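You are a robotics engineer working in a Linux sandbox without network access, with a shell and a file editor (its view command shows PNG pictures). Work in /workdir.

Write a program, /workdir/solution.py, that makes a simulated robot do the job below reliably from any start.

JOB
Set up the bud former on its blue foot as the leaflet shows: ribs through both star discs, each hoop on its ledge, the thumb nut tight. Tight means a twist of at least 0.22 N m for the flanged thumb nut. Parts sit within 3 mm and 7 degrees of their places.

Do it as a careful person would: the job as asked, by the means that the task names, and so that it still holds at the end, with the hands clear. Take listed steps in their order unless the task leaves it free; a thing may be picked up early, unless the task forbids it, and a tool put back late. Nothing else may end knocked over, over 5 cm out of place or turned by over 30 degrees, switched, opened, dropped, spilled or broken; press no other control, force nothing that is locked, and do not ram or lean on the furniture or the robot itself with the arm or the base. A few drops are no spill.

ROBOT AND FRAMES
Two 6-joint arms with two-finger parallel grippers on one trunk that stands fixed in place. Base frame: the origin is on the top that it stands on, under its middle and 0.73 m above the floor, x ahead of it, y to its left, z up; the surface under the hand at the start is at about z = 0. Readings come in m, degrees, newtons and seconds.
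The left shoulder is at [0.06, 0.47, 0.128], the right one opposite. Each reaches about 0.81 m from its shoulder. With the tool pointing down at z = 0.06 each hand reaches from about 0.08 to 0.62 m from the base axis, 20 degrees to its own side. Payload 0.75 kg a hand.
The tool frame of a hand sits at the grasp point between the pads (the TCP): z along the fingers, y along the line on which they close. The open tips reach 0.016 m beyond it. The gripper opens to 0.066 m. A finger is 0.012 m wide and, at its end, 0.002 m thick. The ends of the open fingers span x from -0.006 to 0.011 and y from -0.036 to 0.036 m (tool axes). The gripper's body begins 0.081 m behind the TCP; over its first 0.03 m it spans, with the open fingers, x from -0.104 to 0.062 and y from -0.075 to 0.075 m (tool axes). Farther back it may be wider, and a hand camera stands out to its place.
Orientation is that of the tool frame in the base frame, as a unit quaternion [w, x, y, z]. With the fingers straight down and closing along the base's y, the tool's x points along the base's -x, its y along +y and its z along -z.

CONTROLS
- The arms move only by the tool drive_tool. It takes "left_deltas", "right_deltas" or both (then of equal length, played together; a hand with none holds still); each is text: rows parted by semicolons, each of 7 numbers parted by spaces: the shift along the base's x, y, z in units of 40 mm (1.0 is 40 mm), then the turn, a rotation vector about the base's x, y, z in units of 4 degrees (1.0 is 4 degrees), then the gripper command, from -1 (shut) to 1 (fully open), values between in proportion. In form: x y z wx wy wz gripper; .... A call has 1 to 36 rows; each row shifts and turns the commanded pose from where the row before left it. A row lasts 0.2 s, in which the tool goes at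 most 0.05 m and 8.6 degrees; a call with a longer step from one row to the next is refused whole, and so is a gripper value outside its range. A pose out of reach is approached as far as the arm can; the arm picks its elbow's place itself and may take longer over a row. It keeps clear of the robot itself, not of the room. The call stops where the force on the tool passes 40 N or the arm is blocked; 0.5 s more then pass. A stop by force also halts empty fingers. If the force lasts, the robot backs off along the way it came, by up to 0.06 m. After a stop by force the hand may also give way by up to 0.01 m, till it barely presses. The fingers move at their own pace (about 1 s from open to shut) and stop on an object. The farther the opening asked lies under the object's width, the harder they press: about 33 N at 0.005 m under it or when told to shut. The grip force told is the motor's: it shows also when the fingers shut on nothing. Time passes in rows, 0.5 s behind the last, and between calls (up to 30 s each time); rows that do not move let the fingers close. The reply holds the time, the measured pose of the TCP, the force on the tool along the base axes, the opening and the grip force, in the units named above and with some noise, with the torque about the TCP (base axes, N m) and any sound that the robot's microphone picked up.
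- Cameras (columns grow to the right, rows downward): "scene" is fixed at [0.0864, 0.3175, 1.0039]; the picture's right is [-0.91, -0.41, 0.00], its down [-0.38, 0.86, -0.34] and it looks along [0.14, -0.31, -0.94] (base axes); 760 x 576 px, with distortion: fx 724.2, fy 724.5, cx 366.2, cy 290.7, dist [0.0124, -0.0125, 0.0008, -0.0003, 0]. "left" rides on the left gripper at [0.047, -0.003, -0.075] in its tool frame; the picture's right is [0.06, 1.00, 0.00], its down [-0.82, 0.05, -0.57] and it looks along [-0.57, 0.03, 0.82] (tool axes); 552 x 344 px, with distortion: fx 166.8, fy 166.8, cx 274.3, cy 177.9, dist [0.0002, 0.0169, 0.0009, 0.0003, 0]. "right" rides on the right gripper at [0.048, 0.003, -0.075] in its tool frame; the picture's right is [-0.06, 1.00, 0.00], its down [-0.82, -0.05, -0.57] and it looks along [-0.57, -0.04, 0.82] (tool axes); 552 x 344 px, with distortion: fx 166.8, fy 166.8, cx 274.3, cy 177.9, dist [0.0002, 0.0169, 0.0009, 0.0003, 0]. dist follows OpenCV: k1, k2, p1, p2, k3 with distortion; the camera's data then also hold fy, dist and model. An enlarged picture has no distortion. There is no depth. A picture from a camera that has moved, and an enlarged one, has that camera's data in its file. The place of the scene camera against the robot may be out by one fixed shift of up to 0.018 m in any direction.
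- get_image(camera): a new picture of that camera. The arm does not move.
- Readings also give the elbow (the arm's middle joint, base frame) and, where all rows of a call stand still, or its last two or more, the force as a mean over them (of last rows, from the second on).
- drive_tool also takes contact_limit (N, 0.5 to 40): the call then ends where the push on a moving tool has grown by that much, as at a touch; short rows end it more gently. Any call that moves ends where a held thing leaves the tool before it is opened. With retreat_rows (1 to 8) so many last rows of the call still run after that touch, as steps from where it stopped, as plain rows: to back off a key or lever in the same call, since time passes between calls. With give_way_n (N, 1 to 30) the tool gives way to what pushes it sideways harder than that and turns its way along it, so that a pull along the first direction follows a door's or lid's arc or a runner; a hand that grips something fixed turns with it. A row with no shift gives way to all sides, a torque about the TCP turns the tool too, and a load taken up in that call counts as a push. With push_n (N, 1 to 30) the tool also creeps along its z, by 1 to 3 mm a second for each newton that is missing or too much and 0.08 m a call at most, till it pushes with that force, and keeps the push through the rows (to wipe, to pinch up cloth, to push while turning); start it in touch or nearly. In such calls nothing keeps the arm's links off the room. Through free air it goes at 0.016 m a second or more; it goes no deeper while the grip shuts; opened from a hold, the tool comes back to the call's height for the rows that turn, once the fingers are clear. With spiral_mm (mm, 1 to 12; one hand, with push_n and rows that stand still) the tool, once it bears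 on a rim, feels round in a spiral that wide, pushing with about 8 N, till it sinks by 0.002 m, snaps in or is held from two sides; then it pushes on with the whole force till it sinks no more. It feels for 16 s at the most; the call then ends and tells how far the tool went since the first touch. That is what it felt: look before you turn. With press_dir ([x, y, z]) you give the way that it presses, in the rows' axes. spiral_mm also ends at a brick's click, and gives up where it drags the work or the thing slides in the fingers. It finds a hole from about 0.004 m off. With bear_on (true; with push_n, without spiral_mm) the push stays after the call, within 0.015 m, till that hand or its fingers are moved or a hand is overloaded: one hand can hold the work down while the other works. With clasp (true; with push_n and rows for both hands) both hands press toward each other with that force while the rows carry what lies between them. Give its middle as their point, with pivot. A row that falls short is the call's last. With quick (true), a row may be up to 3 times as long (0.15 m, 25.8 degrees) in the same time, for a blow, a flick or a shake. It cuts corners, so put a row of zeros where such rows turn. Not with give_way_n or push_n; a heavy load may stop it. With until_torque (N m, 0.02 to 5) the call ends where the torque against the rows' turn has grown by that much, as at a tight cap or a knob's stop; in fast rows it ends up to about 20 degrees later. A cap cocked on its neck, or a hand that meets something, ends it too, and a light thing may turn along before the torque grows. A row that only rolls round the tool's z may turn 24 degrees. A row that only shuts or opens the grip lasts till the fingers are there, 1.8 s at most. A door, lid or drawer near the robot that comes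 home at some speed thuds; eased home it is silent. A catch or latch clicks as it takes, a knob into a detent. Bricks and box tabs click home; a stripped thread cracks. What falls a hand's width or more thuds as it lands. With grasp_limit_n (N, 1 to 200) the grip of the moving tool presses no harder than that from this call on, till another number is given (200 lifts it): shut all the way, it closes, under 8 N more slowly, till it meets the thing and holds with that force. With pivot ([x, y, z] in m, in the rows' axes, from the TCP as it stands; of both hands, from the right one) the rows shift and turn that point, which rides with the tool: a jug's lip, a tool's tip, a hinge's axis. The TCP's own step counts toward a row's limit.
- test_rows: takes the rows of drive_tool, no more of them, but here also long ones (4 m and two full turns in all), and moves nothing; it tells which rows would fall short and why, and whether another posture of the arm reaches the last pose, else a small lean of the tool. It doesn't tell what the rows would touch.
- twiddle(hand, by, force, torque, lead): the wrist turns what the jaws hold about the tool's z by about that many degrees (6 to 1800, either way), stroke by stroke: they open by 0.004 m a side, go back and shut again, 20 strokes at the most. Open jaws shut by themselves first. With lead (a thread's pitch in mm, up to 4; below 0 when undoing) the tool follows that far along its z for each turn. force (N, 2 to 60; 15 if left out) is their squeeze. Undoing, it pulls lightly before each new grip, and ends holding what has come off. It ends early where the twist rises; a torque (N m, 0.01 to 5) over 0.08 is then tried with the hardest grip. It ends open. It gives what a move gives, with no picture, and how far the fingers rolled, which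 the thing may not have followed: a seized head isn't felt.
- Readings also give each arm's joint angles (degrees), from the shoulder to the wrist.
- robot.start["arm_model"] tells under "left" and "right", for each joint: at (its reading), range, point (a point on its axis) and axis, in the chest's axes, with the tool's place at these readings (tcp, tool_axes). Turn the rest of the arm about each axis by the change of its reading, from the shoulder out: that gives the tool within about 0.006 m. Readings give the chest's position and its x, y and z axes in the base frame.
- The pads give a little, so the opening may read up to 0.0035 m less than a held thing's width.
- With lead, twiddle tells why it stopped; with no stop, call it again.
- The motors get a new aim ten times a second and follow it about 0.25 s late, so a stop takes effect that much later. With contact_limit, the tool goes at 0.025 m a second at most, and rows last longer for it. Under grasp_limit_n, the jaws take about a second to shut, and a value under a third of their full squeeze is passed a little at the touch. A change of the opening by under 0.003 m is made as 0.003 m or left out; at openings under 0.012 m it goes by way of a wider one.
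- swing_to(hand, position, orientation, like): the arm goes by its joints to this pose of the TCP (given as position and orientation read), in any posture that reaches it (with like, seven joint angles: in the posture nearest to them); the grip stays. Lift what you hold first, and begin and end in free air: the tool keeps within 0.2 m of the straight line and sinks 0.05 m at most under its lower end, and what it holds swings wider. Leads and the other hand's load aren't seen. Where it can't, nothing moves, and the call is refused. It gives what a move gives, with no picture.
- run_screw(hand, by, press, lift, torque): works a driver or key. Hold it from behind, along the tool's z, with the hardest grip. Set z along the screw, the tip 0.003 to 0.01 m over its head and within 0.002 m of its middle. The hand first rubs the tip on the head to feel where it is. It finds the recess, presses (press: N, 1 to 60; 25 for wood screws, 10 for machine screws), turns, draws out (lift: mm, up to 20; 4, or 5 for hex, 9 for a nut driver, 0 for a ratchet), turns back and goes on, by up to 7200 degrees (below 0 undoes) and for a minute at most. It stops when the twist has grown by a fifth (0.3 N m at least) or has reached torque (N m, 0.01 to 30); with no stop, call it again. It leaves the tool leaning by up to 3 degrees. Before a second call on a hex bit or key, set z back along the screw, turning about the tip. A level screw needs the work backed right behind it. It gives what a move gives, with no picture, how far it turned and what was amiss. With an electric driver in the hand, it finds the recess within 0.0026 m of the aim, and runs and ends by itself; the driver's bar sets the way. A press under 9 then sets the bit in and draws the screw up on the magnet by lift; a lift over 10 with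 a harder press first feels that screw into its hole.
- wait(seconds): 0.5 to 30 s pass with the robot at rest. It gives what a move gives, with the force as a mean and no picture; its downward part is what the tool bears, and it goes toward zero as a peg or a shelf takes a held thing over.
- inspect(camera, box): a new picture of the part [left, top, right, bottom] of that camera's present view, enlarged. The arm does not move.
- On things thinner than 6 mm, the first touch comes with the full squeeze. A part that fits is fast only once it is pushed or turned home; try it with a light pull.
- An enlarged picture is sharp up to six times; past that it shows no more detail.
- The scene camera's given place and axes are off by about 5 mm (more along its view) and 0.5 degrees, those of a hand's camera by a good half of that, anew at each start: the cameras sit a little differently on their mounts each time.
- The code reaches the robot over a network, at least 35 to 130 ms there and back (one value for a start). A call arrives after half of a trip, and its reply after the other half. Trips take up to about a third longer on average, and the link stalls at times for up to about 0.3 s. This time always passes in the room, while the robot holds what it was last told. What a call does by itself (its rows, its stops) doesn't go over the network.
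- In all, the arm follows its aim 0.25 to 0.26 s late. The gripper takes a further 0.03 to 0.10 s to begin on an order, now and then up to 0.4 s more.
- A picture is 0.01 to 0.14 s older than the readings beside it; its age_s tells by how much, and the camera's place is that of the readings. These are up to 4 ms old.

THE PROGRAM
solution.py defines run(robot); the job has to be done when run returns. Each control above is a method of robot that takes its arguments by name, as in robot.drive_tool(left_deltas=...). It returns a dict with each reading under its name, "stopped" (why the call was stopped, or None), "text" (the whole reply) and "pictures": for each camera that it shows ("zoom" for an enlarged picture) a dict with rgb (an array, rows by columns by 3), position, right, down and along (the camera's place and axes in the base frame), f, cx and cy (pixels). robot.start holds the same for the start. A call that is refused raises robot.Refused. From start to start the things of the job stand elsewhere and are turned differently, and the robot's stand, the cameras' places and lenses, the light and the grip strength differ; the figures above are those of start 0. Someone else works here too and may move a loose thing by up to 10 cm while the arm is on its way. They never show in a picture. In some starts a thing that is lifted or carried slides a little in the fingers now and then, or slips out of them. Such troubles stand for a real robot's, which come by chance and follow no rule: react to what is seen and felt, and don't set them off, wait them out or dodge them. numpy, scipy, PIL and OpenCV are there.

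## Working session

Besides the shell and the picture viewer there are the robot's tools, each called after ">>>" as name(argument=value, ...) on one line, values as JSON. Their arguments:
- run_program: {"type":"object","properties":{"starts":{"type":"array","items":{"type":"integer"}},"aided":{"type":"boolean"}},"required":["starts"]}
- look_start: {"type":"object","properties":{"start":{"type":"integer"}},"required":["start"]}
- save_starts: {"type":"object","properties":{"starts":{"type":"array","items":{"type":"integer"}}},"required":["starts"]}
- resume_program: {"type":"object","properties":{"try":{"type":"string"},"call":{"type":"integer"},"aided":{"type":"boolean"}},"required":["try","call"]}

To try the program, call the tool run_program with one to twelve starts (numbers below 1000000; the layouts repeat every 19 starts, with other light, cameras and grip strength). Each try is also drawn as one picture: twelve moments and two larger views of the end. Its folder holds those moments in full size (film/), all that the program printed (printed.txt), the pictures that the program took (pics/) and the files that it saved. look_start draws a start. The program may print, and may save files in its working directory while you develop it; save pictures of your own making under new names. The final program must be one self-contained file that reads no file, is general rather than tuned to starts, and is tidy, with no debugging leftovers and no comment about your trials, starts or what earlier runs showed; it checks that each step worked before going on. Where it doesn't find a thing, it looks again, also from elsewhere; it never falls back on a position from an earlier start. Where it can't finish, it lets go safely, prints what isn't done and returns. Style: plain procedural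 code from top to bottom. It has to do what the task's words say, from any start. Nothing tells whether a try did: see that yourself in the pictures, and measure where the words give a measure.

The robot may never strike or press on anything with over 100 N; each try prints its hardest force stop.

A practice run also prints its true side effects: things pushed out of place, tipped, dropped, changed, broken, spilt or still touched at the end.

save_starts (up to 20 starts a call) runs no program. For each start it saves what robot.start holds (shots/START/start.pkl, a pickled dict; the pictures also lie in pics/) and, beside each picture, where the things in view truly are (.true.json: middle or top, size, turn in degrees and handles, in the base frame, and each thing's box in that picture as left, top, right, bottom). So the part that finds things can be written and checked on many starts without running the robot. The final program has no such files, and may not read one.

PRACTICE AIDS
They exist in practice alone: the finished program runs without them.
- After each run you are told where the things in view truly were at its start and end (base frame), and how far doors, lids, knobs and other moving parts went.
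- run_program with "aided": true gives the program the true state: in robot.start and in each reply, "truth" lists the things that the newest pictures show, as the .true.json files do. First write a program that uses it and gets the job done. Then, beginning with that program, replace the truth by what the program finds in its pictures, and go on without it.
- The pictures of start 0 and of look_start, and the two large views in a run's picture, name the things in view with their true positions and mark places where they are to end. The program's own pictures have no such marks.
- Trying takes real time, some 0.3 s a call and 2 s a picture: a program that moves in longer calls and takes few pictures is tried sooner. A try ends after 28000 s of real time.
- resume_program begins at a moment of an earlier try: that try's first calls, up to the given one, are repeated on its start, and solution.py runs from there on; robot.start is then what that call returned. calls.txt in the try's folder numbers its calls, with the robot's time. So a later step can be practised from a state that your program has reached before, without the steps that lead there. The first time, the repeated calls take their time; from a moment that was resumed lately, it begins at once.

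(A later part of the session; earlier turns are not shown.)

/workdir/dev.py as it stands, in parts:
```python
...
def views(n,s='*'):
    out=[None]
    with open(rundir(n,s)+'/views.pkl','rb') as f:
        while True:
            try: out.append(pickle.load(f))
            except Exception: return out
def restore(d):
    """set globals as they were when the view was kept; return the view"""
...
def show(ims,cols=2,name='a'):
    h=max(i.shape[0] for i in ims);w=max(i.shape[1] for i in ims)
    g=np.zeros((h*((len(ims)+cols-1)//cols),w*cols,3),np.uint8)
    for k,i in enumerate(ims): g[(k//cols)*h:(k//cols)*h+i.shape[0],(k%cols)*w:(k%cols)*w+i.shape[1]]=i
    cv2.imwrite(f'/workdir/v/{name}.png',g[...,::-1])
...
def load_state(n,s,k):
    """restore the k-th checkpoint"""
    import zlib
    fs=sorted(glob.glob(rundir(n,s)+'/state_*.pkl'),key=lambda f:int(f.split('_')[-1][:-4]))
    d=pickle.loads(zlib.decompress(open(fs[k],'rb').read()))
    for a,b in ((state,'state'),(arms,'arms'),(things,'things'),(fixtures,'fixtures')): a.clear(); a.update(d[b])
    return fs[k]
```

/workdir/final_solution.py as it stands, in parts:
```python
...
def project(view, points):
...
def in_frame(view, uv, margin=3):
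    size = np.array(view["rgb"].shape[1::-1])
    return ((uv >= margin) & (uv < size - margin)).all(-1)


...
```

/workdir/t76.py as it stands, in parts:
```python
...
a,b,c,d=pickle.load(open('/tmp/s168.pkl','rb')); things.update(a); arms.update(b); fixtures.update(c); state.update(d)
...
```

>>> run_program(starts=[159,162,164,165,173,176,182,185])

```text
start 159: the program ran to its end; ended at 1608 s after 625 calls; force stops 0; side effects: none; picture: runs/037_start159/film.png
truly, at the start (base frame, m): plywood rib middle [0.227, 0.096, 0.082], turned -81.0 degrees; plywood rib middle [0.263, 0.102, 0.082], turned -81.0 degrees; plywood rib middle [0.298, 0.107, 0.082], turned -81.0 degrees; plywood rib middle [0.334, 0.112, 0.082], turned -81.0 degrees; plywood rib middle [0.369, 0.118, 0.082], turned -81.0 degrees; plywood rib middle [0.405, 0.123, 0.082], turned -81.0 degrees; plywood rib middle [0.44, 0.129, 0.082], turned -81.0 degrees; plywood rib middle [0.476, 0.134, 0.082], turned -81.0 degrees; short sleeve middle [0.339, 0.307, 0.012], turned 4.0 degrees; wide star disc middle [0.22, 0.245, 0.028], turned 180.0 degrees; long sleeve middle [0.267, 0.316, 0.026], turned 174.0 degrees; narrow star disc middle [0.425, 0.245, 0.028], turned 180.0 degrees; large former hoop middle [0.147, -0.196, 0.03], turned 179.0 degrees; middle former hoop middle [0.305, -0.199, 0.03], turned 179.0 degrees; small former hoop middle [0.147, -0.196, 0.03], turned 179.0 degrees; flanged thumb nut middle [0.192, -0.056, 0.01], turned -159.0 degrees
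truly, at the end (base frame, m): plywood rib middle [0.227, 0.096, 0.082], turned -81.0 degrees; plywood rib middle [0.263, 0.102, 0.082], turned -81.0 degrees; plywood rib middle [0.298, 0.107, 0.082], turned -81.0 degrees; plywood rib middle [0.334, 0.112, 0.082], turned -81.0 degrees; plywood rib middle [0.369, 0.118, 0.082], turned -81.0 degrees; plywood rib middle [0.405, 0.123, 0.082], turned -81.0 degrees; plywood rib middle [0.44, 0.129, 0.082], turned -81.0 degrees; plywood rib middle [0.476, 0.134, 0.082], turned -81.0 degrees; short sleeve middle [0.339, 0.307, 0.012], turned 4.0 degrees; wide star disc middle [0.22, 0.245, 0.028], turned 180.0 degrees; long sleeve middle [0.267, 0.316, 0.026], turned 174.0 degrees; narrow star disc middle [0.425, 0.245, 0.028], turned 180.0 degrees; large former hoop middle [0.147, -0.196, 0.03], turned 179.0 degrees; middle former hoop middle [0.305, -0.199, 0.03], turned 179.0 degrees; small former hoop middle [0.147, -0.196, 0.03], turned 179.0 degrees; flanged thumb nut middle [0.192, -0.056, 0.01], turned -159.0 degrees
Mishap: the short sleeve is nowhere to be seen
Mishap: the short sleeve is nowhere to be seen
Mishap: the short sleeve is nowhere to be seen
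Mishap: the short sleeve is nowhere to be seen
Mishap: the short sleeve is nowhere to be seen
Mishap: the short sleeve is nowhere to be seen
Mishap: the short sleeve is nowhere to be seen
Mishap: the short sleeve is nowhere to be seen
Mishap: the short sleeve is nowhere to be seen
Not done: short sleeve, wide disc, long sleeve, narrow disc, rib, rib, rib, rib, rib, rib, rib, rib, large hoop, middle hoop, small hoop, nut

start 162: the program ran to its end; ended at 1909 s after 802 calls; force stops 0; side effects: none; picture: runs/037_start162/film.png
truly, at the start (base frame, m): plywood rib middle [0.284, 0.158, 0.082], turned -92.0 degrees; plywood rib middle [0.32, 0.157, 0.082], turned -92.0 degrees; plywood rib middle [0.356, 0.155, 0.082], turned -92.0 degrees; plywood rib middle [0.392, 0.154, 0.082], turned -92.0 degrees; plywood rib middle [0.428, 0.153, 0.082], turned -92.0 degrees; plywood rib middle [0.464, 0.151, 0.082], turned -92.0 degrees; plywood rib middle [0.5, 0.15, 0.082], turned -92.0 degrees; plywood rib middle [0.536, 0.149, 0.082], turned -92.0 degrees; short sleeve middle [0.39, 0.364, 0.018], turned 94.0 degrees; wide star disc middle [0.29, 0.318, 0.028], turned 177.0 degrees; long sleeve middle [0.227, 0.107, 0.026], turned -56.0 degrees; narrow star disc middle [0.495, 0.307, 0.028], turned 177.0 degrees; large former hoop middle [0.32, -0.175, 0.03], turned -177.0 degrees; middle former hoop middle [0.478, -0.166, 0.03], turned -177.0 degrees; small former hoop middle [0.32, -0.175, 0.03], turned -177.0 degrees; flanged thumb nut middle [0.095, 0.12, 0.01], turned -14.0 degrees
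truly, at the end (base frame, m): plywood rib middle [0.336, -0.011, 0.086], turned -136.0 degrees; plywood rib middle [0.368, -0.026, 0.086], turned -91.0 degrees; plywood rib middle [0.339, 0.054, 0.086], turned 134.0 degrees; plywood rib middle [0.324, 0.022, 0.086], turned 179.0 degrees; plywood rib middle [0.372, 0.066, 0.086], turned 89.0 degrees; plywood rib middle [0.401, -0.014, 0.086], turned -46.0 degrees; plywood rib middle [0.404, 0.051, 0.086], turned 44.0 degrees; plywood rib middle [0.416, 0.018, 0.086], turned -1.0 degrees; short sleeve middle [0.37, 0.02, 0.034], turned -167.0 degrees; wide star disc middle [0.37, 0.02, 0.056], turned -2.0 degrees; long sleeve middle [0.37, 0.02, 0.086], turned -175.0 degrees; narrow star disc middle [0.37, 0.02, 0.116], turned -95.0 degrees; large former hoop middle [0.37, 0.02, 0.074], turned -50.0 degrees; middle former hoop middle [0.37, 0.02, 0.108], turned -123.0 degrees; small former hoop middle [0.37, 0.02, 0.138], turned 68.0 degrees; flanged thumb nut middle [0.37, 0.02, 0.166], turned 134.0 degrees
The bud former is set up and its nut is tight.

start 164: the program ran to its end; ended at 1869 s after 770 calls; force stops 0; side effects: none; picture: runs/037_start164/film.png
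truly, at the start (base frame, m): plywood rib middle [0.176, 0.2, 0.082], turned -90.0 degrees; plywood rib middle [0.212, 0.2, 0.082], turned -90.0 degrees; plywood rib middle [0.248, 0.2, 0.082], turned -90.0 degrees; plywood rib middle [0.284, 0.201, 0.082], turned -90.0 degrees; plywood rib middle [0.32, 0.201, 0.082], turned -90.0 degrees; plywood rib middle [0.356, 0.201, 0.082], turned -90.0 degrees; plywood rib middle [0.392, 0.201, 0.082], turned -90.0 degrees; plywood rib middle [0.428, 0.202, 0.082], turned -90.0 degrees; short sleeve middle [0.35, 0.413, 0.018], turned 90.0 degrees; wide star disc middle [0.237, 0.325, 0.028], turned -176.0 degrees; long sleeve middle [0.434, 0.44, 0.026], turned 100.0 degrees; narrow star disc middle [0.441, 0.341, 0.028], turned -176.0 degrees; large former hoop middle [0.208, -0.141, 0.03], turned -177.0 degrees; middle former hoop middle [0.365, -0.133, 0.03], turned -177.0 degrees; small former hoop middle [0.208, -0.141, 0.03], turned -177.0 degrees; flanged thumb nut middle [0.074, 0.298, 0.01], turned 180.0 degrees
truly, at the end (base frame, m): plywood rib middle [0.289, 0.104, 0.086], turned 134.0 degrees; plywood rib middle [0.286, 0.039, 0.086], turned -136.0 degrees; plywood rib middle [0.318, 0.024, 0.086], turned -91.0 degrees; plywood rib middle [0.274, 0.072, 0.086], turned 179.0 degrees; plywood rib middle [0.322, 0.116, 0.086], turned 89.0 degrees; plywood rib middle [0.351, 0.036, 0.086], turned -46.0 degrees; plywood rib middle [0.354, 0.101, 0.086], turned 44.0 degrees; plywood rib middle [0.366, 0.068, 0.086], turned -1.0 degrees; short sleeve middle [0.32, 0.07, 0.034], turned -167.0 degrees; wide star disc middle [0.32, 0.07, 0.056], turned -2.0 degrees; long sleeve middle [0.32, 0.07, 0.086],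 turned 114.0 degrees; narrow star disc middle [0.32, 0.07, 0.116], turned 175.0 degrees; large former hoop middle [0.32, 0.07, 0.074], turned 129.0 degrees; middle former hoop middle [0.32, 0.07, 0.108], turned 130.0 degrees; small former hoop middle [0.32, 0.07, 0.138], turned 68.0 degrees; flanged thumb nut middle [0.32, 0.07, 0.166], turned -71.0 degrees
Mishap: the large hoop is not in its place
Mishap: the small hoop is not where it was
The bud former is set up and its nut is tight.

start 165: the program ran to its end; ended at 2021 s after 801 calls; force stops 0; side effects: none; picture: runs/037_start165/film.png
truly, at the start (base frame, m): plywood rib middle [0.227, 0.123, 0.082], turned -97.0 degrees; plywood rib middle [0.262, 0.119, 0.082], turned -97.0 degrees; plywood rib middle [0.298, 0.114, 0.082], turned -97.0 degrees; plywood rib middle [0.334, 0.11, 0.082], turned -97.0 degrees; plywood rib middle [0.369, 0.105, 0.082], turned -97.0 degrees; plywood rib middle [0.405, 0.101, 0.082], turned -97.0 degrees; plywood rib middle [0.441, 0.097, 0.082], turned -97.0 degrees; plywood rib middle [0.477, 0.092, 0.082], turned -97.0 degrees; short sleeve middle [0.213, -0.04, 0.018], turned -112.0 degrees; wide star disc middle [0.216, 0.303, 0.028], turned 164.0 degrees; long sleeve middle [0.146, 0.034, 0.026], turned 133.0 degrees; narrow star disc middle [0.414, 0.247, 0.028], turned 164.0 degrees; large former hoop middle [0.201, -0.225, 0.03], turned -175.0 degrees; middle former hoop middle [0.358, -0.211, 0.03], turned -175.0 degrees; small former hoop middle [0.201, -0.225, 0.03], turned -175.0 degrees; flanged thumb nut middle [0.147, 0.148, 0.01], turned -179.0 degrees
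truly, at the end (base frame, m): plywood rib middle [0.274, -0.03, 0.086], turned 179.0 degrees; plywood rib middle [0.287, -0.063, 0.086], turned -136.0 degrees; plywood rib middle [0.288, 0.002, 0.086], turned 134.0 degrees; plywood rib middle [0.32, 0.015, 0.086], turned 89.0 degrees; plywood rib middle [0.319, -0.077, 0.086], turned -91.0 degrees; plywood rib middle [0.352, 0.001, 0.086], turned 45.0 degrees; plywood rib middle [0.352, -0.064, 0.086], turned -46.0 degrees; plywood rib middle [0.366, -0.031, 0.086], turned -1.0 degrees; wide star disc middle [0.32, -0.031, 0.056], turned -1.0 degrees; narrow star disc middle [0.32, -0.031, 0.116], turned 179.0 degrees; large former hoop middle [0.32, -0.031, 0.074], turned 27.0 degrees; middle former hoop middle [0.32, -0.031, 0.108], turned -165.0 degrees; small former hoop middle [0.32, -0.031, 0.138], turned 15.0 degrees; flanged thumb nut middle [0.32, -0.031, 0.166], turned -62.0 degrees; pink petal middle [0.382, -0.495, 0.057], turned 0.0 degrees; pink petal middle [0.31, -0.495, 0.057], turned 0.0 degrees
The bud former is set up and its nut is tight.

start 173: the program ran to its end; ended at 1801 s after 717 calls; force stops 0; side effects: none; picture: runs/037_start173/film.png
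truly, at the start (base frame, m): plywood rib middle [0.129, 0.134, 0.082], turned -92.0 degrees; plywood rib middle [0.165, 0.133, 0.082], turned -92.0 degrees; plywood rib middle [0.201, 0.132, 0.082], turned -92.0 degrees; plywood rib middle [0.237, 0.131, 0.082], turned -92.0 degrees; plywood rib middle [0.273, 0.13, 0.082], turned -92.0 degrees; plywood rib middle [0.309, 0.129, 0.082], turned -92.0 degrees; plywood rib middle [0.345, 0.128, 0.082], turned -92.0 degrees; plywood rib middle [0.381, 0.127, 0.082], turned -92.0 degrees; short sleeve middle [0.233, 0.332, 0.018], turned -118.0 degrees; wide star disc middle [0.278, 0.245, 0.028], turned -179.0 degrees; long sleeve middle [0.453, 0.047, 0.026], turned 33.0 degrees; narrow star disc middle [0.483, 0.25, 0.028], turned -179.0 degrees; large former hoop middle [0.284, -0.223, 0.03], turned 176.0 degrees; middle former hoop middle [0.441, -0.233, 0.03], turned 176.0 degrees; small former hoop middle [0.284, -0.223, 0.03], turned 176.0 degrees; flanged thumb nut middle [0.454, -0.048, 0.01], turned -89.0 degrees
truly, at the end (base frame, m): plywood rib middle [0.129, 0.134, 0.082], turned -92.0 degrees; plywood rib middle [0.165, 0.133, 0.082], turned -92.0 degrees; plywood rib middle [0.201, 0.132, 0.082], turned -92.0 degrees; plywood rib middle [0.237, 0.131, 0.082], turned -92.0 degrees; plywood rib middle [0.273, 0.13, 0.082], turned -92.0 degrees; plywood rib middle [0.309, 0.129, 0.082], turned -92.0 degrees; plywood rib middle [0.345, 0.128, 0.082], turned -92.0 degrees; plywood rib middle [0.381, 0.127, 0.082], turned -92.0 degrees; short sleeve middle [0.32, -0.031, 0.034], turned 34.0 degrees; wide star disc middle [0.32, -0.03, 0.056], turned 0.0 degrees; long sleeve middle [0.32, -0.031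, 0.086], turned 68.0 degrees; narrow star disc middle [0.483, 0.25, 0.028], turned -179.0 degrees; large former hoop middle [0.284, -0.223, 0.03], turned 176.0 degrees; middle former hoop middle [0.441, -0.233, 0.03], turned 176.0 degrees; small former hoop middle [0.284, -0.223, 0.03], turned 176.0 degrees; flanged thumb nut middle [0.454, -0.048, 0.01], turned -89.0 degrees
Mishap: the narrow disc is nowhere to be seen
Mishap: the narrow disc is nowhere to be seen
Mishap: the narrow disc is nowhere to be seen
Mishap: the narrow disc is nowhere to be seen
Mishap: the narrow disc is nowhere to be seen
Mishap: the narrow disc is nowhere to be seen
Mishap: the narrow disc is nowhere to be seen
Mishap: the narrow disc is nowhere to be seen
Mishap: the narrow disc is nowhere to be seen
Not done: narrow disc, rib, rib, rib, rib, rib, rib, rib, rib, large hoop, middle hoop, small hoop, nut

start 176: the program ran to its end; ended at 1818 s after 739 calls; force stops 0; side effects: none; picture: runs/037_start176/film.png
truly, at the start (base frame, m): plywood rib middle [0.176, 0.1, 0.082], turned -86.0 degrees; plywood rib middle [0.212, 0.103, 0.082], turned -86.0 degrees; plywood rib middle [0.248, 0.106, 0.082], turned -86.0 degrees; plywood rib middle [0.284, 0.109, 0.082], turned -86.0 degrees; plywood rib middle [0.32, 0.111, 0.082], turned -86.0 degrees; plywood rib middle [0.356, 0.114, 0.082], turned -86.0 degrees; plywood rib middle [0.391, 0.117, 0.082], turned -86.0 degrees; plywood rib middle [0.427, 0.119, 0.082], turned -86.0 degrees; short sleeve middle [0.099, 0.091, 0.018], turned -170.0 degrees; wide star disc middle [0.24, 0.285, 0.028], turned -177.0 degrees; long sleeve middle [0.477, 0.062, 0.026], turned -96.0 degrees; narrow star disc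 middle [0.445, 0.297, 0.028], turned -177.0 degrees; large former hoop middle [0.267, -0.219, 0.03], turned -175.0 degrees; middle former hoop middle [0.424, -0.204, 0.03], turned -175.0 degrees; small former hoop middle [0.267, -0.219, 0.03], turned -175.0 degrees; flanged thumb nut middle [0.118, 0.269, 0.01], turned -60.0 degrees
truly, at the end (base frame, m): plywood rib middle [0.274, -0.028, 0.086], turned 179.0 degrees; plywood rib middle [0.289, 0.003, 0.086], turned 135.0 degrees; plywood rib middle [0.286, -0.061, 0.086], turned -136.0 degrees; plywood rib middle [0.322, 0.015, 0.086], turned 89.0 degrees; plywood rib middle [0.318, -0.076, 0.086], turned -92.0 degrees; plywood rib middle [0.354, 0.001, 0.086], turned 44.0 degrees; plywood rib middle [0.351, -0.064, 0.086], turned -46.0 degrees; plywood rib middle [0.366, -0.033, 0.086], turned -1.0 degrees; wide star disc middle [0.32, -0.03, 0.056], turned -2.0 degrees; long sleeve middle [0.32, -0.031, 0.086], turned -167.0 degrees; narrow star disc middle [0.32, -0.03, 0.116], turned 85.0 degrees; large former hoop middle [0.32, -0.031, 0.074], turned -2.0 degrees; middle former hoop middle [0.32, -0.031, 0.108], turned -18.0 degrees; small former hoop middle [0.32, -0.03, 0.138], turned 65.0 degrees; flanged thumb nut middle [0.32, -0.03, 0.166], turned 15.0 degrees; pink petal middle [0.382, -0.495, 0.057], turned 0.0 degrees
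The bud former is set up and its nut is tight.

start 182: the program ran to its end; ended at 1770 s after 717 calls; force stops 0; side effects: none; picture: runs/037_start182/film.png
truly, at the start (base frame, m): plywood rib middle [0.184, 0.122, 0.082], turned -98.0 degrees; plywood rib middle [0.22, 0.117, 0.082], turned -98.0 degrees; plywood rib middle [0.256, 0.112, 0.082], turned -98.0 degrees; plywood rib middle [0.291, 0.108, 0.082], turned -98.0 degrees; plywood rib middle [0.327, 0.103, 0.082], turned -98.0 degrees; plywood rib middle [0.363, 0.098, 0.082], turned -98.0 degrees; plywood rib middle [0.398, 0.093, 0.082], turned -98.0 degrees; plywood rib middle [0.434, 0.089, 0.082], turned -98.0 degrees; short sleeve middle [0.304, 0.337, 0.018], turned 99.0 degrees; wide star disc middle [0.181, 0.258, 0.028], turned -179.0 degrees; long sleeve middle [0.487, 0.255, 0.026], turned 175.0 degrees; narrow star disc middle [0.386, 0.263, 0.028], turned -179.0 degrees; large former hoop middle [0.282, -0.203, 0.03], turned -178.0 degrees; middle former hoop middle [0.44, -0.198, 0.03], turned -178.0 degrees; small former hoop middle [0.282, -0.203, 0.03], turned -178.0 degrees; flanged thumb nut middle [0.099, -0.036, 0.01], turned 5.0 degrees
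truly, at the end (base frame, m): plywood rib middle [0.274, -0.03, 0.086], turned 179.0 degrees; plywood rib middle [0.288, 0.002, 0.086], turned 134.0 degrees; plywood rib middle [0.287, -0.062, 0.086], turned -136.0 degrees; plywood rib middle [0.32, -0.077, 0.086], turned -91.0 degrees; plywood rib middle [0.32, 0.015, 0.086], turned 90.0 degrees; plywood rib middle [0.353, 0.002, 0.086], turned 44.0 degrees; plywood rib middle [0.352, -0.063, 0.086], turned -46.0 degrees; plywood rib middle [0.366, -0.031, 0.086], turned -1.0 degrees; short sleeve middle [0.319, -0.031, 0.034], turned -136.0 degrees; wide star disc middle [0.32, -0.03, 0.056], turned -1.0 degrees; long sleeve middle [0.32, -0.03, 0.086], turned -168.0 degrees; narrow star disc middle [0.32, -0.03, 0.116], turned -91.0 degrees; large former hoop middle [0.32, -0.031, 0.074], turned -17.0 degrees; middle former hoop middle [0.32, -0.031, 0.108], turned -30.0 degrees; small former hoop middle [0.32, -0.03, 0.138], turned 67.0 degrees; flanged thumb nut middle [0.32, -0.03, 0.166], turned 66.0 degrees
The bud former is set up and its nut is tight.

start 185: the program ran to its end; ended at 1833 s after 778 calls; force stops 0; side effects: none; picture: runs/037_start185/film.png
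truly, at the start (base frame, m): plywood rib middle [0.173, 0.102, 0.082], turned -83.0 degrees; plywood rib middle [0.209, 0.107, 0.082], turned -83.0 degrees; plywood rib middle [0.245, 0.111, 0.082], turned -83.0 degrees; plywood rib middle [0.28, 0.115, 0.082], turned -83.0 degrees; plywood rib middle [0.316, 0.119, 0.082], turned -83.0 degrees; plywood rib middle [0.352, 0.123, 0.082], turned -83.0 degrees; plywood rib middle [0.388, 0.128, 0.082], turned -83.0 degrees; plywood rib middle [0.423, 0.132, 0.082], turned -83.0 degrees; short sleeve middle [0.155, 0.315, 0.018], turned -21.0 degrees; wide star disc middle [0.209, 0.244, 0.028], turned -180.0 degrees; long sleeve middle [0.288, 0.323, 0.026], turned 62.0 degrees; narrow star disc middle [0.414, 0.245, 0.028], turned -180.0 degrees; large former hoop middle [0.264, -0.232, 0.03], turned -179.0 degrees; middle former hoop middle [0.422, -0.229, 0.03], turned -179.0 degrees; small former hoop middle [0.264, -0.232, 0.03], turned -179.0 degrees; flanged thumb nut middle [0.176, -0.052, 0.01], turned 175.0 degrees
truly, at the end (base frame, m): plywood rib middle [0.274, -0.032, 0.086], turned 180.0 degrees; plywood rib middle [0.288, 0.0, 0.086], turned 135.0 degrees; plywood rib middle [0.288, -0.065, 0.086], turned -135.0 degrees; plywood rib middle [0.32, 0.014, 0.086], turned 90.0 degrees; plywood rib middle [0.321, -0.078, 0.086], turned -90.0 degrees; plywood rib middle [0.352, 0.001, 0.086], turned 46.0 degrees; plywood rib middle [0.353, -0.064, 0.086], turned -45.0 degrees; plywood rib middle [0.366, -0.032, 0.086], turned 0.0 degrees; wide star disc middle [0.32, -0.032, 0.056], turned 0.0 degrees; long sleeve middle [0.32, -0.032, 0.086], turned -164.0 degrees; narrow star disc middle [0.32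, -0.032, 0.116], turned -91.0 degrees; large former hoop middle [0.32, -0.032, 0.074], turned 115.0 degrees; middle former hoop middle [0.32, -0.032, 0.108], turned -157.0 degrees; small former hoop middle [0.32, -0.032, 0.138], turned 67.0 degrees; flanged thumb nut middle [0.32, -0.032, 0.166], turned -49.0 degrees; pink petal middle [0.382, -0.495, 0.057], turned 0.0 degrees
The bud former is set up and its nut is tight.
```

```bash
cd /workdir && grep -E "cand|rack|MISSING|leaflet" runs/037_start159/log.txt | head -90 | cut -c1-150
```

```text
   0.0    0 leaflet [509.61 -58.72   3.75] 0.84
 153.5  175 leaflet [499.61 -58.72   0.  ] [526.06 -48.67   0.32] 0.47
 153.5  186 rack [0.23 0.26 0.72 0.62 0.68 0.72 0.69 0.61 0.63 0.62 0.31 0.36] 2 [222.55 141.87  11.99] 8.65
 153.5  216 cand narrow disc [427.36 245.59  24.5 ] 0.16 0.83
 153.5  216 cand wide disc [222.31 245.04  25.39] 0.06 0.83
 153.5  216 cand large hoop [ 149.36 -197.15   30.21] 0.27 0.81
 153.5  216 cand middle hoop [ 308.5  -199.46   29.27] 0.21 0.81
 153.5  216 cand small hoop [ 149.48 -196.92   29.15] 0.21 0.8
 153.5  216 cand small hoop [ 150.84 -196.8     2.18] 0.03 0.57
 153.5  216 cand wide disc [325.19 -39.29  23.55] 0.28 0.57
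 153.5  216 cand middle hoop [ 317.63 -201.64    2.16] 0.29 0.52
 153.5  216 cand narrow disc [319.59 -29.61  23.66] 0.23 0.51
 153.5  216 cand wide disc [427.34 245.6   24.25] 0.04 0.51
 153.5  216 cand wide disc [418.13 245.57  24.12] 0.09 0.5
 153.5  216 cand narrow disc [222.34 245.1   25.06] 0.04 0.49
 153.5  216 cand large hoop [ 153.2  -203.      1.99] 0.47 0.49
 153.5  216 cand middle hoop [ 164.74 -209.16    2.13] 0.08 0.48
 153.5  216 cand middle hoop [ 135.25 -207.74    1.94] 0.08 0.46
 153.5  216 cand middle hoop [ 160.49 -209.34   29.84] 0.15 0.45
 153.5  216 cand middle hoop [ 166.25 -196.43   29.96] 0.08 0.44
 153.5  216 cand large hoop [323.67 -41.95  30.18] 0.44 0.43
 153.5  216 cand middle hoop [ 149.6  -213.43   29.83] 0.09 0.39
 153.5  216 cand narrow disc [222.13 235.54  24.12] 0.04 0.38
 153.5  216 cand small hoop [ 306.46 -215.9     1.98] 0.03 0.36
 153.5  216 cand small hoop [221.37 244.73  30.33] 0.12 0.35
 153.5  216 cand large hoop [ 326.   -190.37    1.91] 0.21 0.35
 153.5  216 cand small hoop [ 297.72 -211.17   30.11] 0.11 0.34
 153.5  216 cand narrow disc [436.4  248.37   0.2 ] 0.04 0.33
 153.5  216 cand large hoop [203.   -99.38   2.  ] 0.05 0.33
 153.5  216 cand large hoop [ 305.47 -183.62   30.03] 0.2 0.32
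 153.5  216 cand narrow disc [230.28 247.78  -0.05] 0.06 0.32
 153.5  216 cand wide disc [ 254.37 -173.8    -0.04] 0.05 0.32
 153.5  216 cand wide disc [  70.23 -220.31    0.08] 0.05 0.31
 153.5  216 cand wide disc [ 130.64 -172.13   -0.08] 0.1 0.31
 153.5  216 cand small hoop [296.53 322.47   1.85] 0.1 0.3
 153.5  216 cand wide disc [ 314.25 -174.31    0.05] 0.04 0.29
 153.5  216 cand narrow disc [ 254.44 -173.79    0.01] 0.04 0.29
 153.5  216 cand narrow disc [259.29 284.73  -0.15] 0.04 0.27
 153.5  216 cand small hoop [207.58 -47.97   2.17] 0.03 0.26
 153.5  216 cand large hoop [192.09 352.33  30.14] 0.11 0.24
 153.5  216 cand small hoop [280.71 247.11  30.05] 0.06 0.23
 153.5  216 cand middle hoop [383.91 226.57   1.99] 0.05 0.21
 153.5  216 cand large hoop [193.48 347.92   1.97] 0.06 0.2
 153.5  240 cand nut [193.99 -56.65   0.03] 0.35 0.91
 153.5  240 cand long sleeve [269.93 316.05   0.59] 0.47 0.89
 153.5  240 cand short sleeve [269.54 315.72   0.6 ] 0.88 0.75
 153.5  240 cand nut [192.94 -56.06  19.6 ] 179.88 0.67
 153.5  240 cand nut [195.36 -64.18  19.85] 179.86 0.66
 153.5  240 cand long sleeve [343.57 279.07  11.83] 90.09 0.56
 153.5  240 cand nut [  96.39 -196.6    24.02] 125.97 0.5
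 153.5  240 cand nut [ 348.17 -199.75   24.  ] 126.53 0.49
 153.5  240 cand long sleeve [483.58 164.76   0.16] 0.11 0.47
 153.5  240 cand nut [ 202.38 -197.25   23.61] 126.48 0.46
 153.5  240 cand nut [194.63 -56.87  23.39] 126.61 0.42
 153.5  240 cand long sleeve [258.37 312.09  12.14] 89.84 0.42
 153.5  240 cand short sleeve [257.76 312.54  12.16] 89.86 0.41
 153.5  240 cand short sleeve [327.84 293.44  12.75] 89.71 0.4
 153.5  240 cand long sleeve [353.13 280.31  11.85] 89.97 0.4
 153.5  240 cand long sleeve [296.59 337.57   0.09] 0.58 0.4
 153.5  240 cand short sleeve [493.49 179.34   0.16] 0.06 0.39
 153.5  240 cand nut [340.29 309.76  -0.13] 0.17 0.37
 153.5  240 cand short sleeve [331.23 311.35  11.82] 90.44 0.35
 153.5  240 cand long sleeve [271.72 281.84  11.99] 89.88 0.34
 153.5  240 cand nut [ 170.31 -237.86   20.02] 179.98 0.32
 153.5  240 cand short sleeve [354.85 283.45  11.92] 90.03 0.32
 153.5  240 cand nut [277.87 302.84  -0.1 ] 0.04 0.31
 153.5  240 cand nut [306.35 185.23  20.12] 179.92 0.28
 153.5  240 cand long sleeve [336.59 325.08   0.04] 0.25 0.28
 153.5  240 cand short sleeve [297.74 335.91   0.09] 0.13 0.26
 153.5  240 cand nut [284.31 317.75   0.02] 0.03 0.26
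 153.5  240 cand short sleeve [246.85 292.69  -0.22] 0.03 0.24
 235.9  326 cand short sleeve [328.67 115.22  11.63] 90.11 0.58
 235.9  326 cand short sleeve [329.9  294.19  12.25] 89.64 0.42
 235.9  326 cand short sleeve [329.73 314.91  12.42] 89.48 0.39
 235.9  326 cand short sleeve [268.57 130.39   0.25] 0.06 0.37
 235.9  326 cand short sleeve [267.28 280.2   12.14] 89.85 0.35
 235.9  326 cand short sleeve [348.78 313.33  -0.12] 0.04 0.27
 235.9  326 cand short sleeve [490.62 187.76   0.08] 0.04 0.27
 235.9  326 cand short sleeve [293.61 334.11   0.04] 0.02 0.2
 307.4  398 cand short sleeve [309.38 102.02  11.32] 90.35 0.5
 307.4  398 cand short sleeve [330.05 312.68  12.18] 89.79 0.43
 307.4  398 cand short sleeve [430.77 151.93   0.04] 0.2 0.42
 307.4  398 cand short sleeve [355.48 282.26  12.27] 89.85 0.4
 307.4  398 cand short sleeve [465.12 161.2   -0.03] 0.14 0.38
 307.4  398 cand short sleeve [343.34 318.18   0.06] 0.29 0.34
 307.4  398 cand short sleeve [303.64 328.61  -0.03] 0.11 0.32
 307.4  398 cand short sleeve [432.09 197.81  12.13] 90.04 0.3
 307.4  398 MISSING ['short sleeve']
 375.2  470 cand short sleeve [328.4  115.62  11.54] 89.99 0.56
 375.2  470 cand short sleeve [329.93 293.52  11.42] 89.78 0.43
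```

```bash
cd /workdir && grep -E "cand|rack|MISSING|leaflet|PRINT|PLAN|see " runs/037_start173/log.txt | head -110 | cut -c1-150; cat t90.py; cat dev.py
```

```text
   0.0    1 leaflet [507.02 -14.62   0.05] 0.7
 151.3  176 leaflet [497.02 -14.62   0.  ] [528.12 -19.13   1.4 ] 0.48
 151.3  185 rack [0.27 0.49 0.65 0.77 0.71 0.74 0.74 0.71 0.71 0.74 0.33 0.27] 2 [127.45 178.77  12.01] -1.19
 151.3  217 cand middle hoop [ 440.37 -232.52   29.89] 0.75 0.9
 151.3  217 cand wide disc [275.44 244.04  23.69] 0.04 0.89
 151.3  217 cand small hoop [ 283.01 -222.7    30.1 ] 0.38 0.89
 151.3  217 cand large hoop [ 282.93 -222.96   30.09] 0.52 0.87
 151.3  217 cand narrow disc [479.82 252.07  23.69] 0.15 0.86
 151.3  217 cand narrow disc [275.37 244.34  23.66] 0.06 0.57
 151.3  217 cand wide disc [479.83 252.08  23.74] 0.1 0.53
 151.3  217 cand small hoop [ 294.91 -221.5     2.16] 0.08 0.53
 151.3  217 cand narrow disc [489.1  253.51   0.28] 0.08 0.51
 151.3  217 cand wide disc [276.51 246.42   0.03] 0.13 0.51
 151.3  217 cand middle hoop [ 451.62 -232.32    1.97] 0.19 0.5
 151.3  217 cand middle hoop [ 293.64 -209.81    2.1 ] 0.08 0.47
 151.3  217 cand large hoop [319.73 -40.04  29.97] 0.24 0.46
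 151.3  217 cand narrow disc [276.61 247.38   0.06] 0.06 0.45
 151.3  217 cand wide disc [277.01 235.68   0.2 ] 0.11 0.43
 151.3  217 cand large hoop [ 287.44 -225.63    1.97] 0.2 0.42
 151.3  217 cand small hoop [274.08 243.65  29.62] 0.52 0.42
 151.3  217 cand wide disc [320.54 -39.32  23.79] 0.07 0.42
 151.3  217 cand middle hoop [ 273.99 -234.75   29.78] 0.08 0.41
 151.3  217 cand small hoop [ 431.75 -246.12   30.14] 0.07 0.4
 151.3  217 cand middle hoop [ 282.63 -236.9     2.17] 0.04 0.4
 151.3  217 cand middle hoop [ 290.95 -237.23   29.88] 0.23 0.4
 151.3  217 cand middle hoop [ 280.5  -206.32   29.79] 0.11 0.4
 151.3  217 cand narrow disc [275.65 234.62  24.04] 0.13 0.4
 151.3  217 cand small hoop [ 453.1  -249.97    2.11] 0.08 0.39
 151.3  217 cand narrow disc [286.35 245.54   0.06] 0.06 0.38
 151.3  217 cand small hoop [ 365.96 -293.43   30.07] 0.15 0.35
 151.3  217 cand large hoop [ 416.17 -138.4     1.97] 0.06 0.34
 151.3  217 cand narrow disc [277.04 235.47   0.02] 0.07 0.33
 151.3  217 cand small hoop [ 437.35 -246.42    2.06] 0.09 0.33
 151.3  217 cand large hoop [ 356.33 -141.9    30.06] 0.07 0.31
 151.3  217 cand large hoop [462.24  -4.67   2.01] 0.18 0.31
 151.3  217 cand small hoop [278.75 242.22   1.98] 0.09 0.3
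 151.3  217 cand wide disc [ 393.8  -204.52    0.01] 0.04 0.3
 151.3  217 cand wide disc [ 383.02 -207.09   24.22] 0.15 0.3
 151.3  217 cand large hoop [ 458.6  -221.32    2.05] 0.07 0.3
 151.3  217 cand narrow disc [ 355.95 -214.47   24.11] 0.04 0.29
 151.3  217 cand large hoop [ 447.12 -219.39   30.02] 0.16 0.26
 151.3  217 cand wide disc [ 409.04 -205.21    0.1 ] 0.05 0.25
 151.3  217 cand middle hoop [ 472.47 -148.47    2.01] 0.07 0.25
 151.3  241 cand short sleeve [229.26 331.86  -0.87] 0.28 0.9
 151.3  241 cand long sleeve [452.13  47.44  -0.69] 0.37 0.9
 151.3  241 cand nut [453.75 -47.45   0.02] 0.13 0.89
 151.3  241 cand nut [459.59 -43.76   0.02] 0.17 0.84
 151.3  241 cand short sleeve [456.    38.93   0.33] 0.34 0.68
 151.3  241 cand short sleeve [459.02  59.78  -0.28] 0.23 0.64
 151.3  241 cand long sleeve [229.37 332.07  -0.44] 1.48 0.6
 151.3  241 cand nut [446.   -53.02  19.67] 179.8 0.55
 151.3  241 cand nut [453.95 -47.6   20.04] 179.92 0.53
 151.3  241 cand long sleeve [218.4  325.08  12.1 ] 89.8 0.51
 151.3  241 cand long sleeve [448.28 161.76  11.77] 89.74 0.5
 151.3  241 cand long sleeve [345.14 152.6   11.55] 90.15 0.48
 151.3  241 cand short sleeve [247.58 337.79  -0.15] 0.09 0.44
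 151.3  241 cand nut [ 335.05 -225.73   23.78] 126.57 0.43
 151.3  241 cand long sleeve [219.54 153.37   0.32] 0.15 0.43
 151.3  241 cand short sleeve [447.16 177.74  12.02] 89.71 0.43
 151.3  241 cand long sleeve [181.34 158.28  -0.27] 0.21 0.43
 151.3  241 cand nut [ 401.   -229.73   23.69] 126.6 0.43
 151.3  241 cand long sleeve [440.58  30.21  12.13] 89.95 0.42
 151.3  241 cand nut [ 459.68 -267.82   23.85] 126.31 0.42
 151.3  241 cand short sleeve [394.57 176.86  11.93] 89.99 0.41
 151.3  241 cand nut [442.28 -51.51  24.01] 126.4 0.39
 151.3  241 cand short sleeve [226.76 318.58  11.97] 89.77 0.38
 151.3  241 cand nut [235.56 333.89   0.13] 0.08 0.36
 151.3  241 cand nut [243.81 335.59   0.  ] 0.07 0.29
 151.3  241 cand nut [ 293.93 -268.48   20.34] 179.93 0.27
 151.3  241 cand short sleeve [202.06 147.27  11.91] 90.03 0.26
 151.3  241 cand nut [ 271.95 -267.     20.06] 179.94 0.25
 232.6  326 cand narrow disc [480.18 252.2   23.49] 0.15 0.87
 232.6  326 cand narrow disc [281.66 245.88  -0.67] 0.16 0.53
 232.6  326 cand narrow disc [486.93 251.76   0.08] 0.02 0.49
 232.6  326 cand narrow disc [273.66 234.1    0.64] 0.28 0.48
 232.6  326 cand narrow disc [312.85 -29.77  24.  ] 0.01 0.3
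 232.6  326 cand narrow disc [ 381.11 -250.35   23.97] 0.02 0.29
 232.6  326 cand narrow disc [ 492.25 -190.63    0.04] 0.03 0.26
 232.6  326 cand narrow disc [ 332.01 -167.06   23.96] 0.06 0.26
 303.3  396 cand narrow disc [479.64 251.8   24.22] 0.11 0.88
 303.3  396 cand narrow disc [492.25 255.9    0.08] 0.13 0.51
 303.3  396 cand narrow disc [489.15 246.27   0.  ] 0.15 0.5
 303.3  396 cand narrow disc [277.42 240.69  -0.24] 0.14 0.47
 303.3  396 cand narrow disc [314.5  -31.44  24.09] 0.09 0.35
 303.3  396 cand narrow disc [ 381.47 -249.57   23.9 ] 0.03 0.28
 303.3  396 cand narrow disc [480.27 253.2   -0.1 ] 0.09 0.28
 303.3  396 cand narrow disc [ 332.25 -167.3    23.9 ] 0.04 0.24
 303.3  396 MISSING ['narrow disc']
 303.3  400 PLAN short sleeve 2.35 ('left', 24, 60, array([-5.68,  0.  , 31.17]))
 324.4  419 see short sleeve 0.92 [ 0.9   0.59  0.63 -0.14 -0.41 -0.1 ]
 327.9  422 see short sleeve 0.95 [ -0.17  -0.05  -0.02  -0.54  -0.21 149.48]
 382.4  493 PLAN wide disc 2.79 ('left', np.float64(54.39370088025665), 30, array([ -0.  , -43.39,  10.16]))
 394.1  505 see wide disc 0.96 [ 0.11  1.06  0.43 -0.04  0.23 -0.21]
 397.8  509 see wide disc 0.94 [  0.12  -0.16  -0.01  -0.42  -0.05 -89.92]
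 443.0  577 PLAN long sleeve 1.05 ('right', 24, 30, array([-1.83,  0.  , 49.18]))
 467.6  601 see long sleeve 0.94 [-0.11 -0.68  0.51 -0.05  0.38  0.15]
 471.3  606 see long sleeve 0.93 [  0.19   0.07   0.17  -0.18  -0.42 -60.48]
 581.1  736 cand narrow disc [480.37 252.15  22.82] 0.43 0.88
 581.1  736 cand narrow disc [486.69 251.44  -0.12] 0.12 0.5
 581.1  736 cand narrow disc [482.1  242.66   0.23] 0.09 0.47
 581.1  736 cand narrow disc [ 330.72 -167.14   23.87] 0.05 0.28
 581.1  736 cand narrow disc [ 353.38 -249.87   24.03] 0.02 0.27
 581.1  736 cand narrow disc [ 492.94 -190.97   -0.08] 0.04 0.26
 581.1  736 cand narrow disc [ 479.13 -177.26    0.03] 0.04 0.24
 581.1  736 cand narrow disc [ 381.37 -251.13   23.98] 0.01 0.2
 651.7  805 cand narrow disc [480.01 251.8   23.96] 0.14 0.87
 651.7  805 cand narrow disc [492.38 255.97   0.09] 0.16 0.51
 651.7  805 cand narrow disc [489.22 246.39   0.  ] 0.14 0.49
 651.7  805 cand narrow disc [481.93 256.43  -0.03] 0.01 0.3
 651.7  805 cand narrow disc [ 354.33 -249.14   24.  ] 0.1 0.3
from dev import *
for arg in sys.argv[1:]:
    r,s=arg.split(':'); load_state(int(r),s,0); V=views(int(r),s); t=state['readings']['clock']
    was={n:things[n]['T'] for n in things}
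    ids=[i for i,d in enumerate(V) if d and d['tag']=='survey' and d['readings']['clock']<=t+.2][:12]
    vs=[restore(V[i]) for i in ids]
    load_state(int(r),s,0)
    for v in vs: v['T']=eye_pose(arms[v['camera']],v['q'],arms[v['camera']]['cal'])
    for n in things:
        if n!='foot': things[n]['T']=None
    fixtures.pop('board',None); fixtures.pop('rails',None)
    C=[];R=[]
    def log(*a):
        if a[0]=='cand': C.append((a[1],a[2],a[4]))
        if a[0]=='rack': R.append(a[1])
    sys.modules["dev"].log=log
    t0=time.time(); identify_all(vs); out=[]
    for n in was:
        if n in RIBS or n in('foot','rack'): continue
        good=[c[2] for c in C if c[0]==n and norm(c[1]-was[n][:3,3])<6]; bad=[c[2] for c in C if c[0]==n and norm(c[1]-was[n][:3,3])>=6]
        ok=things[n]['T'] is not None and norm(apply(things[n]['T'],body_of(n)['middle'])-apply(was[n],body_of(n)['middle']))<4
        out.append('%s%.2f/%.2f'%('' if ok else '!!',max(good,default=0),max(bad,default=0)))
    print(arg,'%.0fs'%(time.time()-t0),*out,'rack',None if missing(['rack']) else norm(gap(things['rack']['T'],was['rack'])).round(1),'%.2f..%.2f'%(R[0][2:10].min(),R[0][2:10].max()),flush=True)
import pickle,glob,sys,time,os,json
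for f in sorted(glob.glob('/workdir/src/[a-y]_*.py')): exec(compile(open(f).read(),f,'exec'))
np.set_printoptions(precision=2,suppress=True,linewidth=200)
QUIET=[False]
def log(*a):
    if not QUIET[0]: print(*[round(float(x), 2) if isinstance(x, (float, np.floating)) else x for x in a])
def keep(*a,**k): pass
def rundir(n,s='*'): return glob.glob('/workdir/runs/%03d_*start%s'%(n,s))[0]
def views(n,s='*'):
    out=[None]
    with open(rundir(n,s)+'/views.pkl','rb') as f:
        while True:
            try: out.append(pickle.load(f))
            except Exception: return out
def restore(d):
    """set globals as they were when the view was kept; return the view"""
    things.clear(); things.update({n:dict(t) for n,t in d['things'].items()}); arms.update({h:dict(a) for h,a in d['arms'].items()}); state['readings']=d['readings']
    for n,T in d['fixtures'].items():
        if n in fixtures: fixtures[n]=(fixtures[n][0],T)
        elif n=='leaflet': fixtures[n]=(LEAFLET,T)
    v=make_view(dict(rgb=cv2.imdecode(d['png'],1),right=X,down=Y,along=Z,position=(0,0,0),f=1,cx=0,cy=0))
    v.update({k:d[k] for k in ('T','f','centre','dist','q') if k in d})
    cam=min(arms,key=lambda h:norm(tool_pose(h)[:3,3]-v['T'][:3,3])) if 'q' in d else 'scene'; v['camera']=cam
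    v['fingers']=[b for hand in arms for b in solids(arms[hand], joints_now(hand), opening_now(hand))[:2 if hand == cam else 4]]
    return v
def overlay(view,bs,others=(),sc=1.0,col=(0,255,0),im=None,text=''):
    if im is None: im=cv2.resize(view['rgb'],None,fx=sc,fy=sc,interpolation=cv2.INTER_CUBIC if sc>1 else cv2.INTER_AREA)
    if len(bs):
        p,a=seen_edges(view,bs,others,1500)
        for u,v in (project(view,p)+0.5)*sc-0.5: cv2.circle(im,(int(u*16),int(v*16)),9,col,-1,cv2.LINE_AA,4)
    if text: cv2.putText(im,text,(4,14),0,0.5,(0,0,0),3,cv2.LINE_AA); cv2.putText(im,text,(4,14),0,0.5,(255,255,0),1,cv2.LINE_AA)
    return im
def show(ims,cols=2,name='a'):
    h=max(i.shape[0] for i in ims);w=max(i.shape[1] for i in ims)
    g=np.zeros((h*((len(ims)+cols-1)//cols),w*cols,3),np.uint8)
    for k,i in enumerate(ims): g[(k//cols)*h:(k//cols)*h+i.shape[0],(k%cols)*w:(k%cols)*w+i.shape[1]]=i
    cv2.imwrite(f'/workdir/v/{name}.png',g[...,::-1])
def back(view,uv,z):
    d=view['T'][:3,:3]@np.r_[(np.array(uv)-view['centre'])/view['f'],1]; e=view['T'][:3,3]
    return e+d*(z-e[2])/d[2]
class Mock:
    """kinematic stand-in: rows move the pose exactly"""
    def __init__(s,n):
        s.start=pickle.load(open(f'/workdir/shots/{n}/start.pkl','rb')); s.r={k:v for k,v in s.start.items() if k!='pictures'}; s.rows=0
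    def drive_tool(s,**k):
        for h in('left','right'):
            for row in k.get(h+'_deltas','').split(';') if h+'_deltas' in k else ():
                v=np.array(row.split(),float); assert norm(v[:3])*40<=50 and norm(v[3:6])*4<=8.6,row
                w,x,y,z=s.r[h+'_orientation']; q=(Rotation.from_rotvec(v[3:6]*4,degrees=True)*Rotation.from_quat([x,y,z,w])).as_quat()
                s.r[h+'_orientation']=[q[3],*q[:3]]; s.r[h+'_position']=np.array(s.r[h+'_position'])+v[:3]*0.04; s.r[h+'_grip_width']=(v[6]+1)*0.033; s.r['clock']+=0.2
        s.r['clock']+=0.6
        return dict(s.r)

NAMES={'short sleeve':'short sleeve','long sleeve':'long sleeve','wide star disc':'wide disc','narrow star disc':'narrow disc','large former hoop':'large hoop','middle former hoop':'middle hoop','small former hoop':'small hoop','flanged thumb nut':'nut'}
def truth(s):
    """true poses of layout s"""
    out={}; ribs={}
    for f in glob.glob(f'/workdir/shots/{s%19}/pics/*.true.json'):
        for t in json.load(open(f))['things']:
            c=np.array(t['centre'])*1000
            if t['name']=='plywood rib': ribs[round(c[0])]=(c,t['yaw']); continue
            n=NAMES[t['name']]; H=KINDS[n]['body']['middle'][2]
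            out[n]=pose(c,(0,0,t['yaw']))@(pose(turn=(0,90,0)) if 'sleeve' in n and c[2]<13 else SAME)@pose((0,0,-H))
            if 'sleeve' in n and c[2]<13: out[n]=pose(c,(0,0,-8))@spin(90+0)@pose(turn=(0,90,0))@pose((0,0,-H)) 
    c,yaw=ribs[min(ribs)]; out['rack']=R=pose(c,(0,0,yaw))@pose((-46,0,-70))
    for k in range(8): out[f'rib {k+1}']=R@pose((0,36*k,0))
    return out
def load_state(n,s,k):
    """restore the k-th checkpoint"""
    import zlib
    fs=sorted(glob.glob(rundir(n,s)+'/state_*.pkl'),key=lambda f:int(f.split('_')[-1][:-4]))
    d=pickle.loads(zlib.decompress(open(fs[k],'rb').read()))
    for a,b in ((state,'state'),(arms,'arms'),(things,'things'),(fixtures,'fixtures')): a.clear(); a.update(d[b])
    return fs[k]
```

```bash
cd /workdir && for d in runs/03[037]_start*; do echo $d $(grep -E " leaflet " $d/log.txt | cut -c13-120 | tr '\n' '|'); done; cat > t91.py <<'EOF'
from dev import *
load_state(37,'159',0); V=views(37,'159')
ids=[i for i,d in enumerate(V) if d and d['tag']=='survey'][:36]
ims=[]
c=np.array([339,307,12.])
for i in ids:
    v=restore(V[i]); uv=project(v,c)
    if in_frame(v,uv[None],5)[0]:
        h=60; pad=cv2.copyMakeBorder(v['rgb'],h,h,h,h,cv2.BORDER_CONSTANT); u,w=int(uv[0]),int(uv[1])
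        im=cv2.resize(pad[w:w+2*h,u:u+2*h],None,fx=2.5,fy=2.5,interpolation=cv2.INTER_CUBIC)
        cv2.putText(im,str(i),(4,14),0,0.5,(255,255,0),1); ims.append(im)
show(ims[:12],4)
EOF
python3 t91.py
```

```text
runs/030_start152 leaflet [539.25 41.36 -1.36] 0.9|leaflet [529.25 41.36 0. ] [539.1 50.27 -0.42] 0.87|
runs/030_start153 leaflet [487.68 -81.55 1.32] 0.88|leaflet [477.68 -81.55 0. ] [496.9 -71.61 2.12] 0.91|
runs/030_start154 leaflet [550.71 -19.32 1.59] 0.86|leaflet [540.71 -19.32 0. ] [528.45 -29.32 0.84] 0.95|
runs/030_start155 leaflet [581.79 -34.14 10.05] 0.99|leaflet [571.79 -34.14 0. ] [582.88 -28.66 0.72] 0.87|
runs/030_start156 leaflet [523.32 -4.79 -0.27] 0.82|leaflet [513.32 -4.79 0. ] [505.32 -15.93 1.06] 0.88|
runs/030_start161 leaflet [ 575.73 -103.53 10.02] 0.97|leaflet [ 565.73 -103.53 0. ] [ 575.83 -110.51 0.7 ] 0.88|
runs/030_start168 leaflet [589.29 -4.08 4.26] 0.81|leaflet [579.29 -4.08 0. ] [579.77 7.22 1.08] 0.8|
runs/030_start170 leaflet [579.56 -9.33 3.06] 0.94|leaflet [569.56 -9.33 0. ] [583.06 -28.05 -0.07] 0.85|
runs/033_start157 leaflet [ 513.29 -122.65 2.12] 1.0|leaflet [ 503.29 -122.65 0. ] [ 520.56 -109.59 2.16] 0.92|
runs/033_start158 leaflet [521.13 35.47 0.7 ] 0.8|leaflet [511.13 35.47 0. ] [508.55 14.89 1.47] 0.88|
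runs/033_start160 leaflet [514.82 12.78 -6. ] 0.87|leaflet [504.82 12.78 0. ] [516.18 1.09 0.37] 0.81|
runs/033_start163 leaflet [523.93 -23.85 -1.37] 0.79|leaflet [513.93 -23.85 0. ] [526.47 -37.13 -0.6 ] 0.75|
runs/033_start166 leaflet [517.71 -63.94 1.42] 0.77|leaflet [507.71 -63.94 0. ] [526.25 -76.78 0.54] 0.96|
runs/033_start167 leaflet [521.45 -48.7 3.14] 0.88|leaflet [511.45 -48.7 0. ] [524. -46.41 0.4 ] 0.86|
runs/033_start169 leaflet [519.6 -33.47 1.39] 0.79|leaflet [509.6 -33.47 0. ] [526.21 -33.53 0.47] 0.94|
runs/033_start171 leaflet [521.65 58.11 1.79] 0.85|leaflet [511.65 58.11 0. ] [532. 48.37 1.22] 0.93|
runs/037_start159 leaflet [509.61 -58.72 3.75] 0.84|leaflet [499.61 -58.72 0. ] [526.06 -48.67 0.32] 0.47|
runs/037_start162 leaflet [582.77 -0.52 2.81] 0.82|leaflet [572.77 -0.52 0. ] [585.27 8.46 0.08] 0.47|
runs/037_start164 leaflet [502.86 40.7 6. ] 0.91|leaflet [492.86 40.7 0. ] [482.12 39.33 2.93] 0.62|
runs/037_start165 leaflet [517.84 -95.07 7.37] 0.89|leaflet [507.84 -95.07 0. ] [521.15 -83.42 0.45] 0.5|
runs/037_start173 leaflet [507.02 -14.62 0.05] 0.7|leaflet [497.02 -14.62 0. ] [528.12 -19.13 1.4 ] 0.48|
runs/037_start176 leaflet [518.81 -94.2 2.3 ] 0.81|leaflet [508.81 -94.2 0. ] [ 526.65 -109.54 1.66] 0.51|
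runs/037_start182 leaflet [529.28 -53.6 3.11] 0.87|leaflet [519.28 -53.6 0. ] [526.46 -51.92 0.66] 0.51|
runs/037_start185 leaflet [511.98 -63.78 3.59] 0.93|leaflet [501.98 -63.78 0. ] [515.23 -76.88 0.74] 0.49|
```

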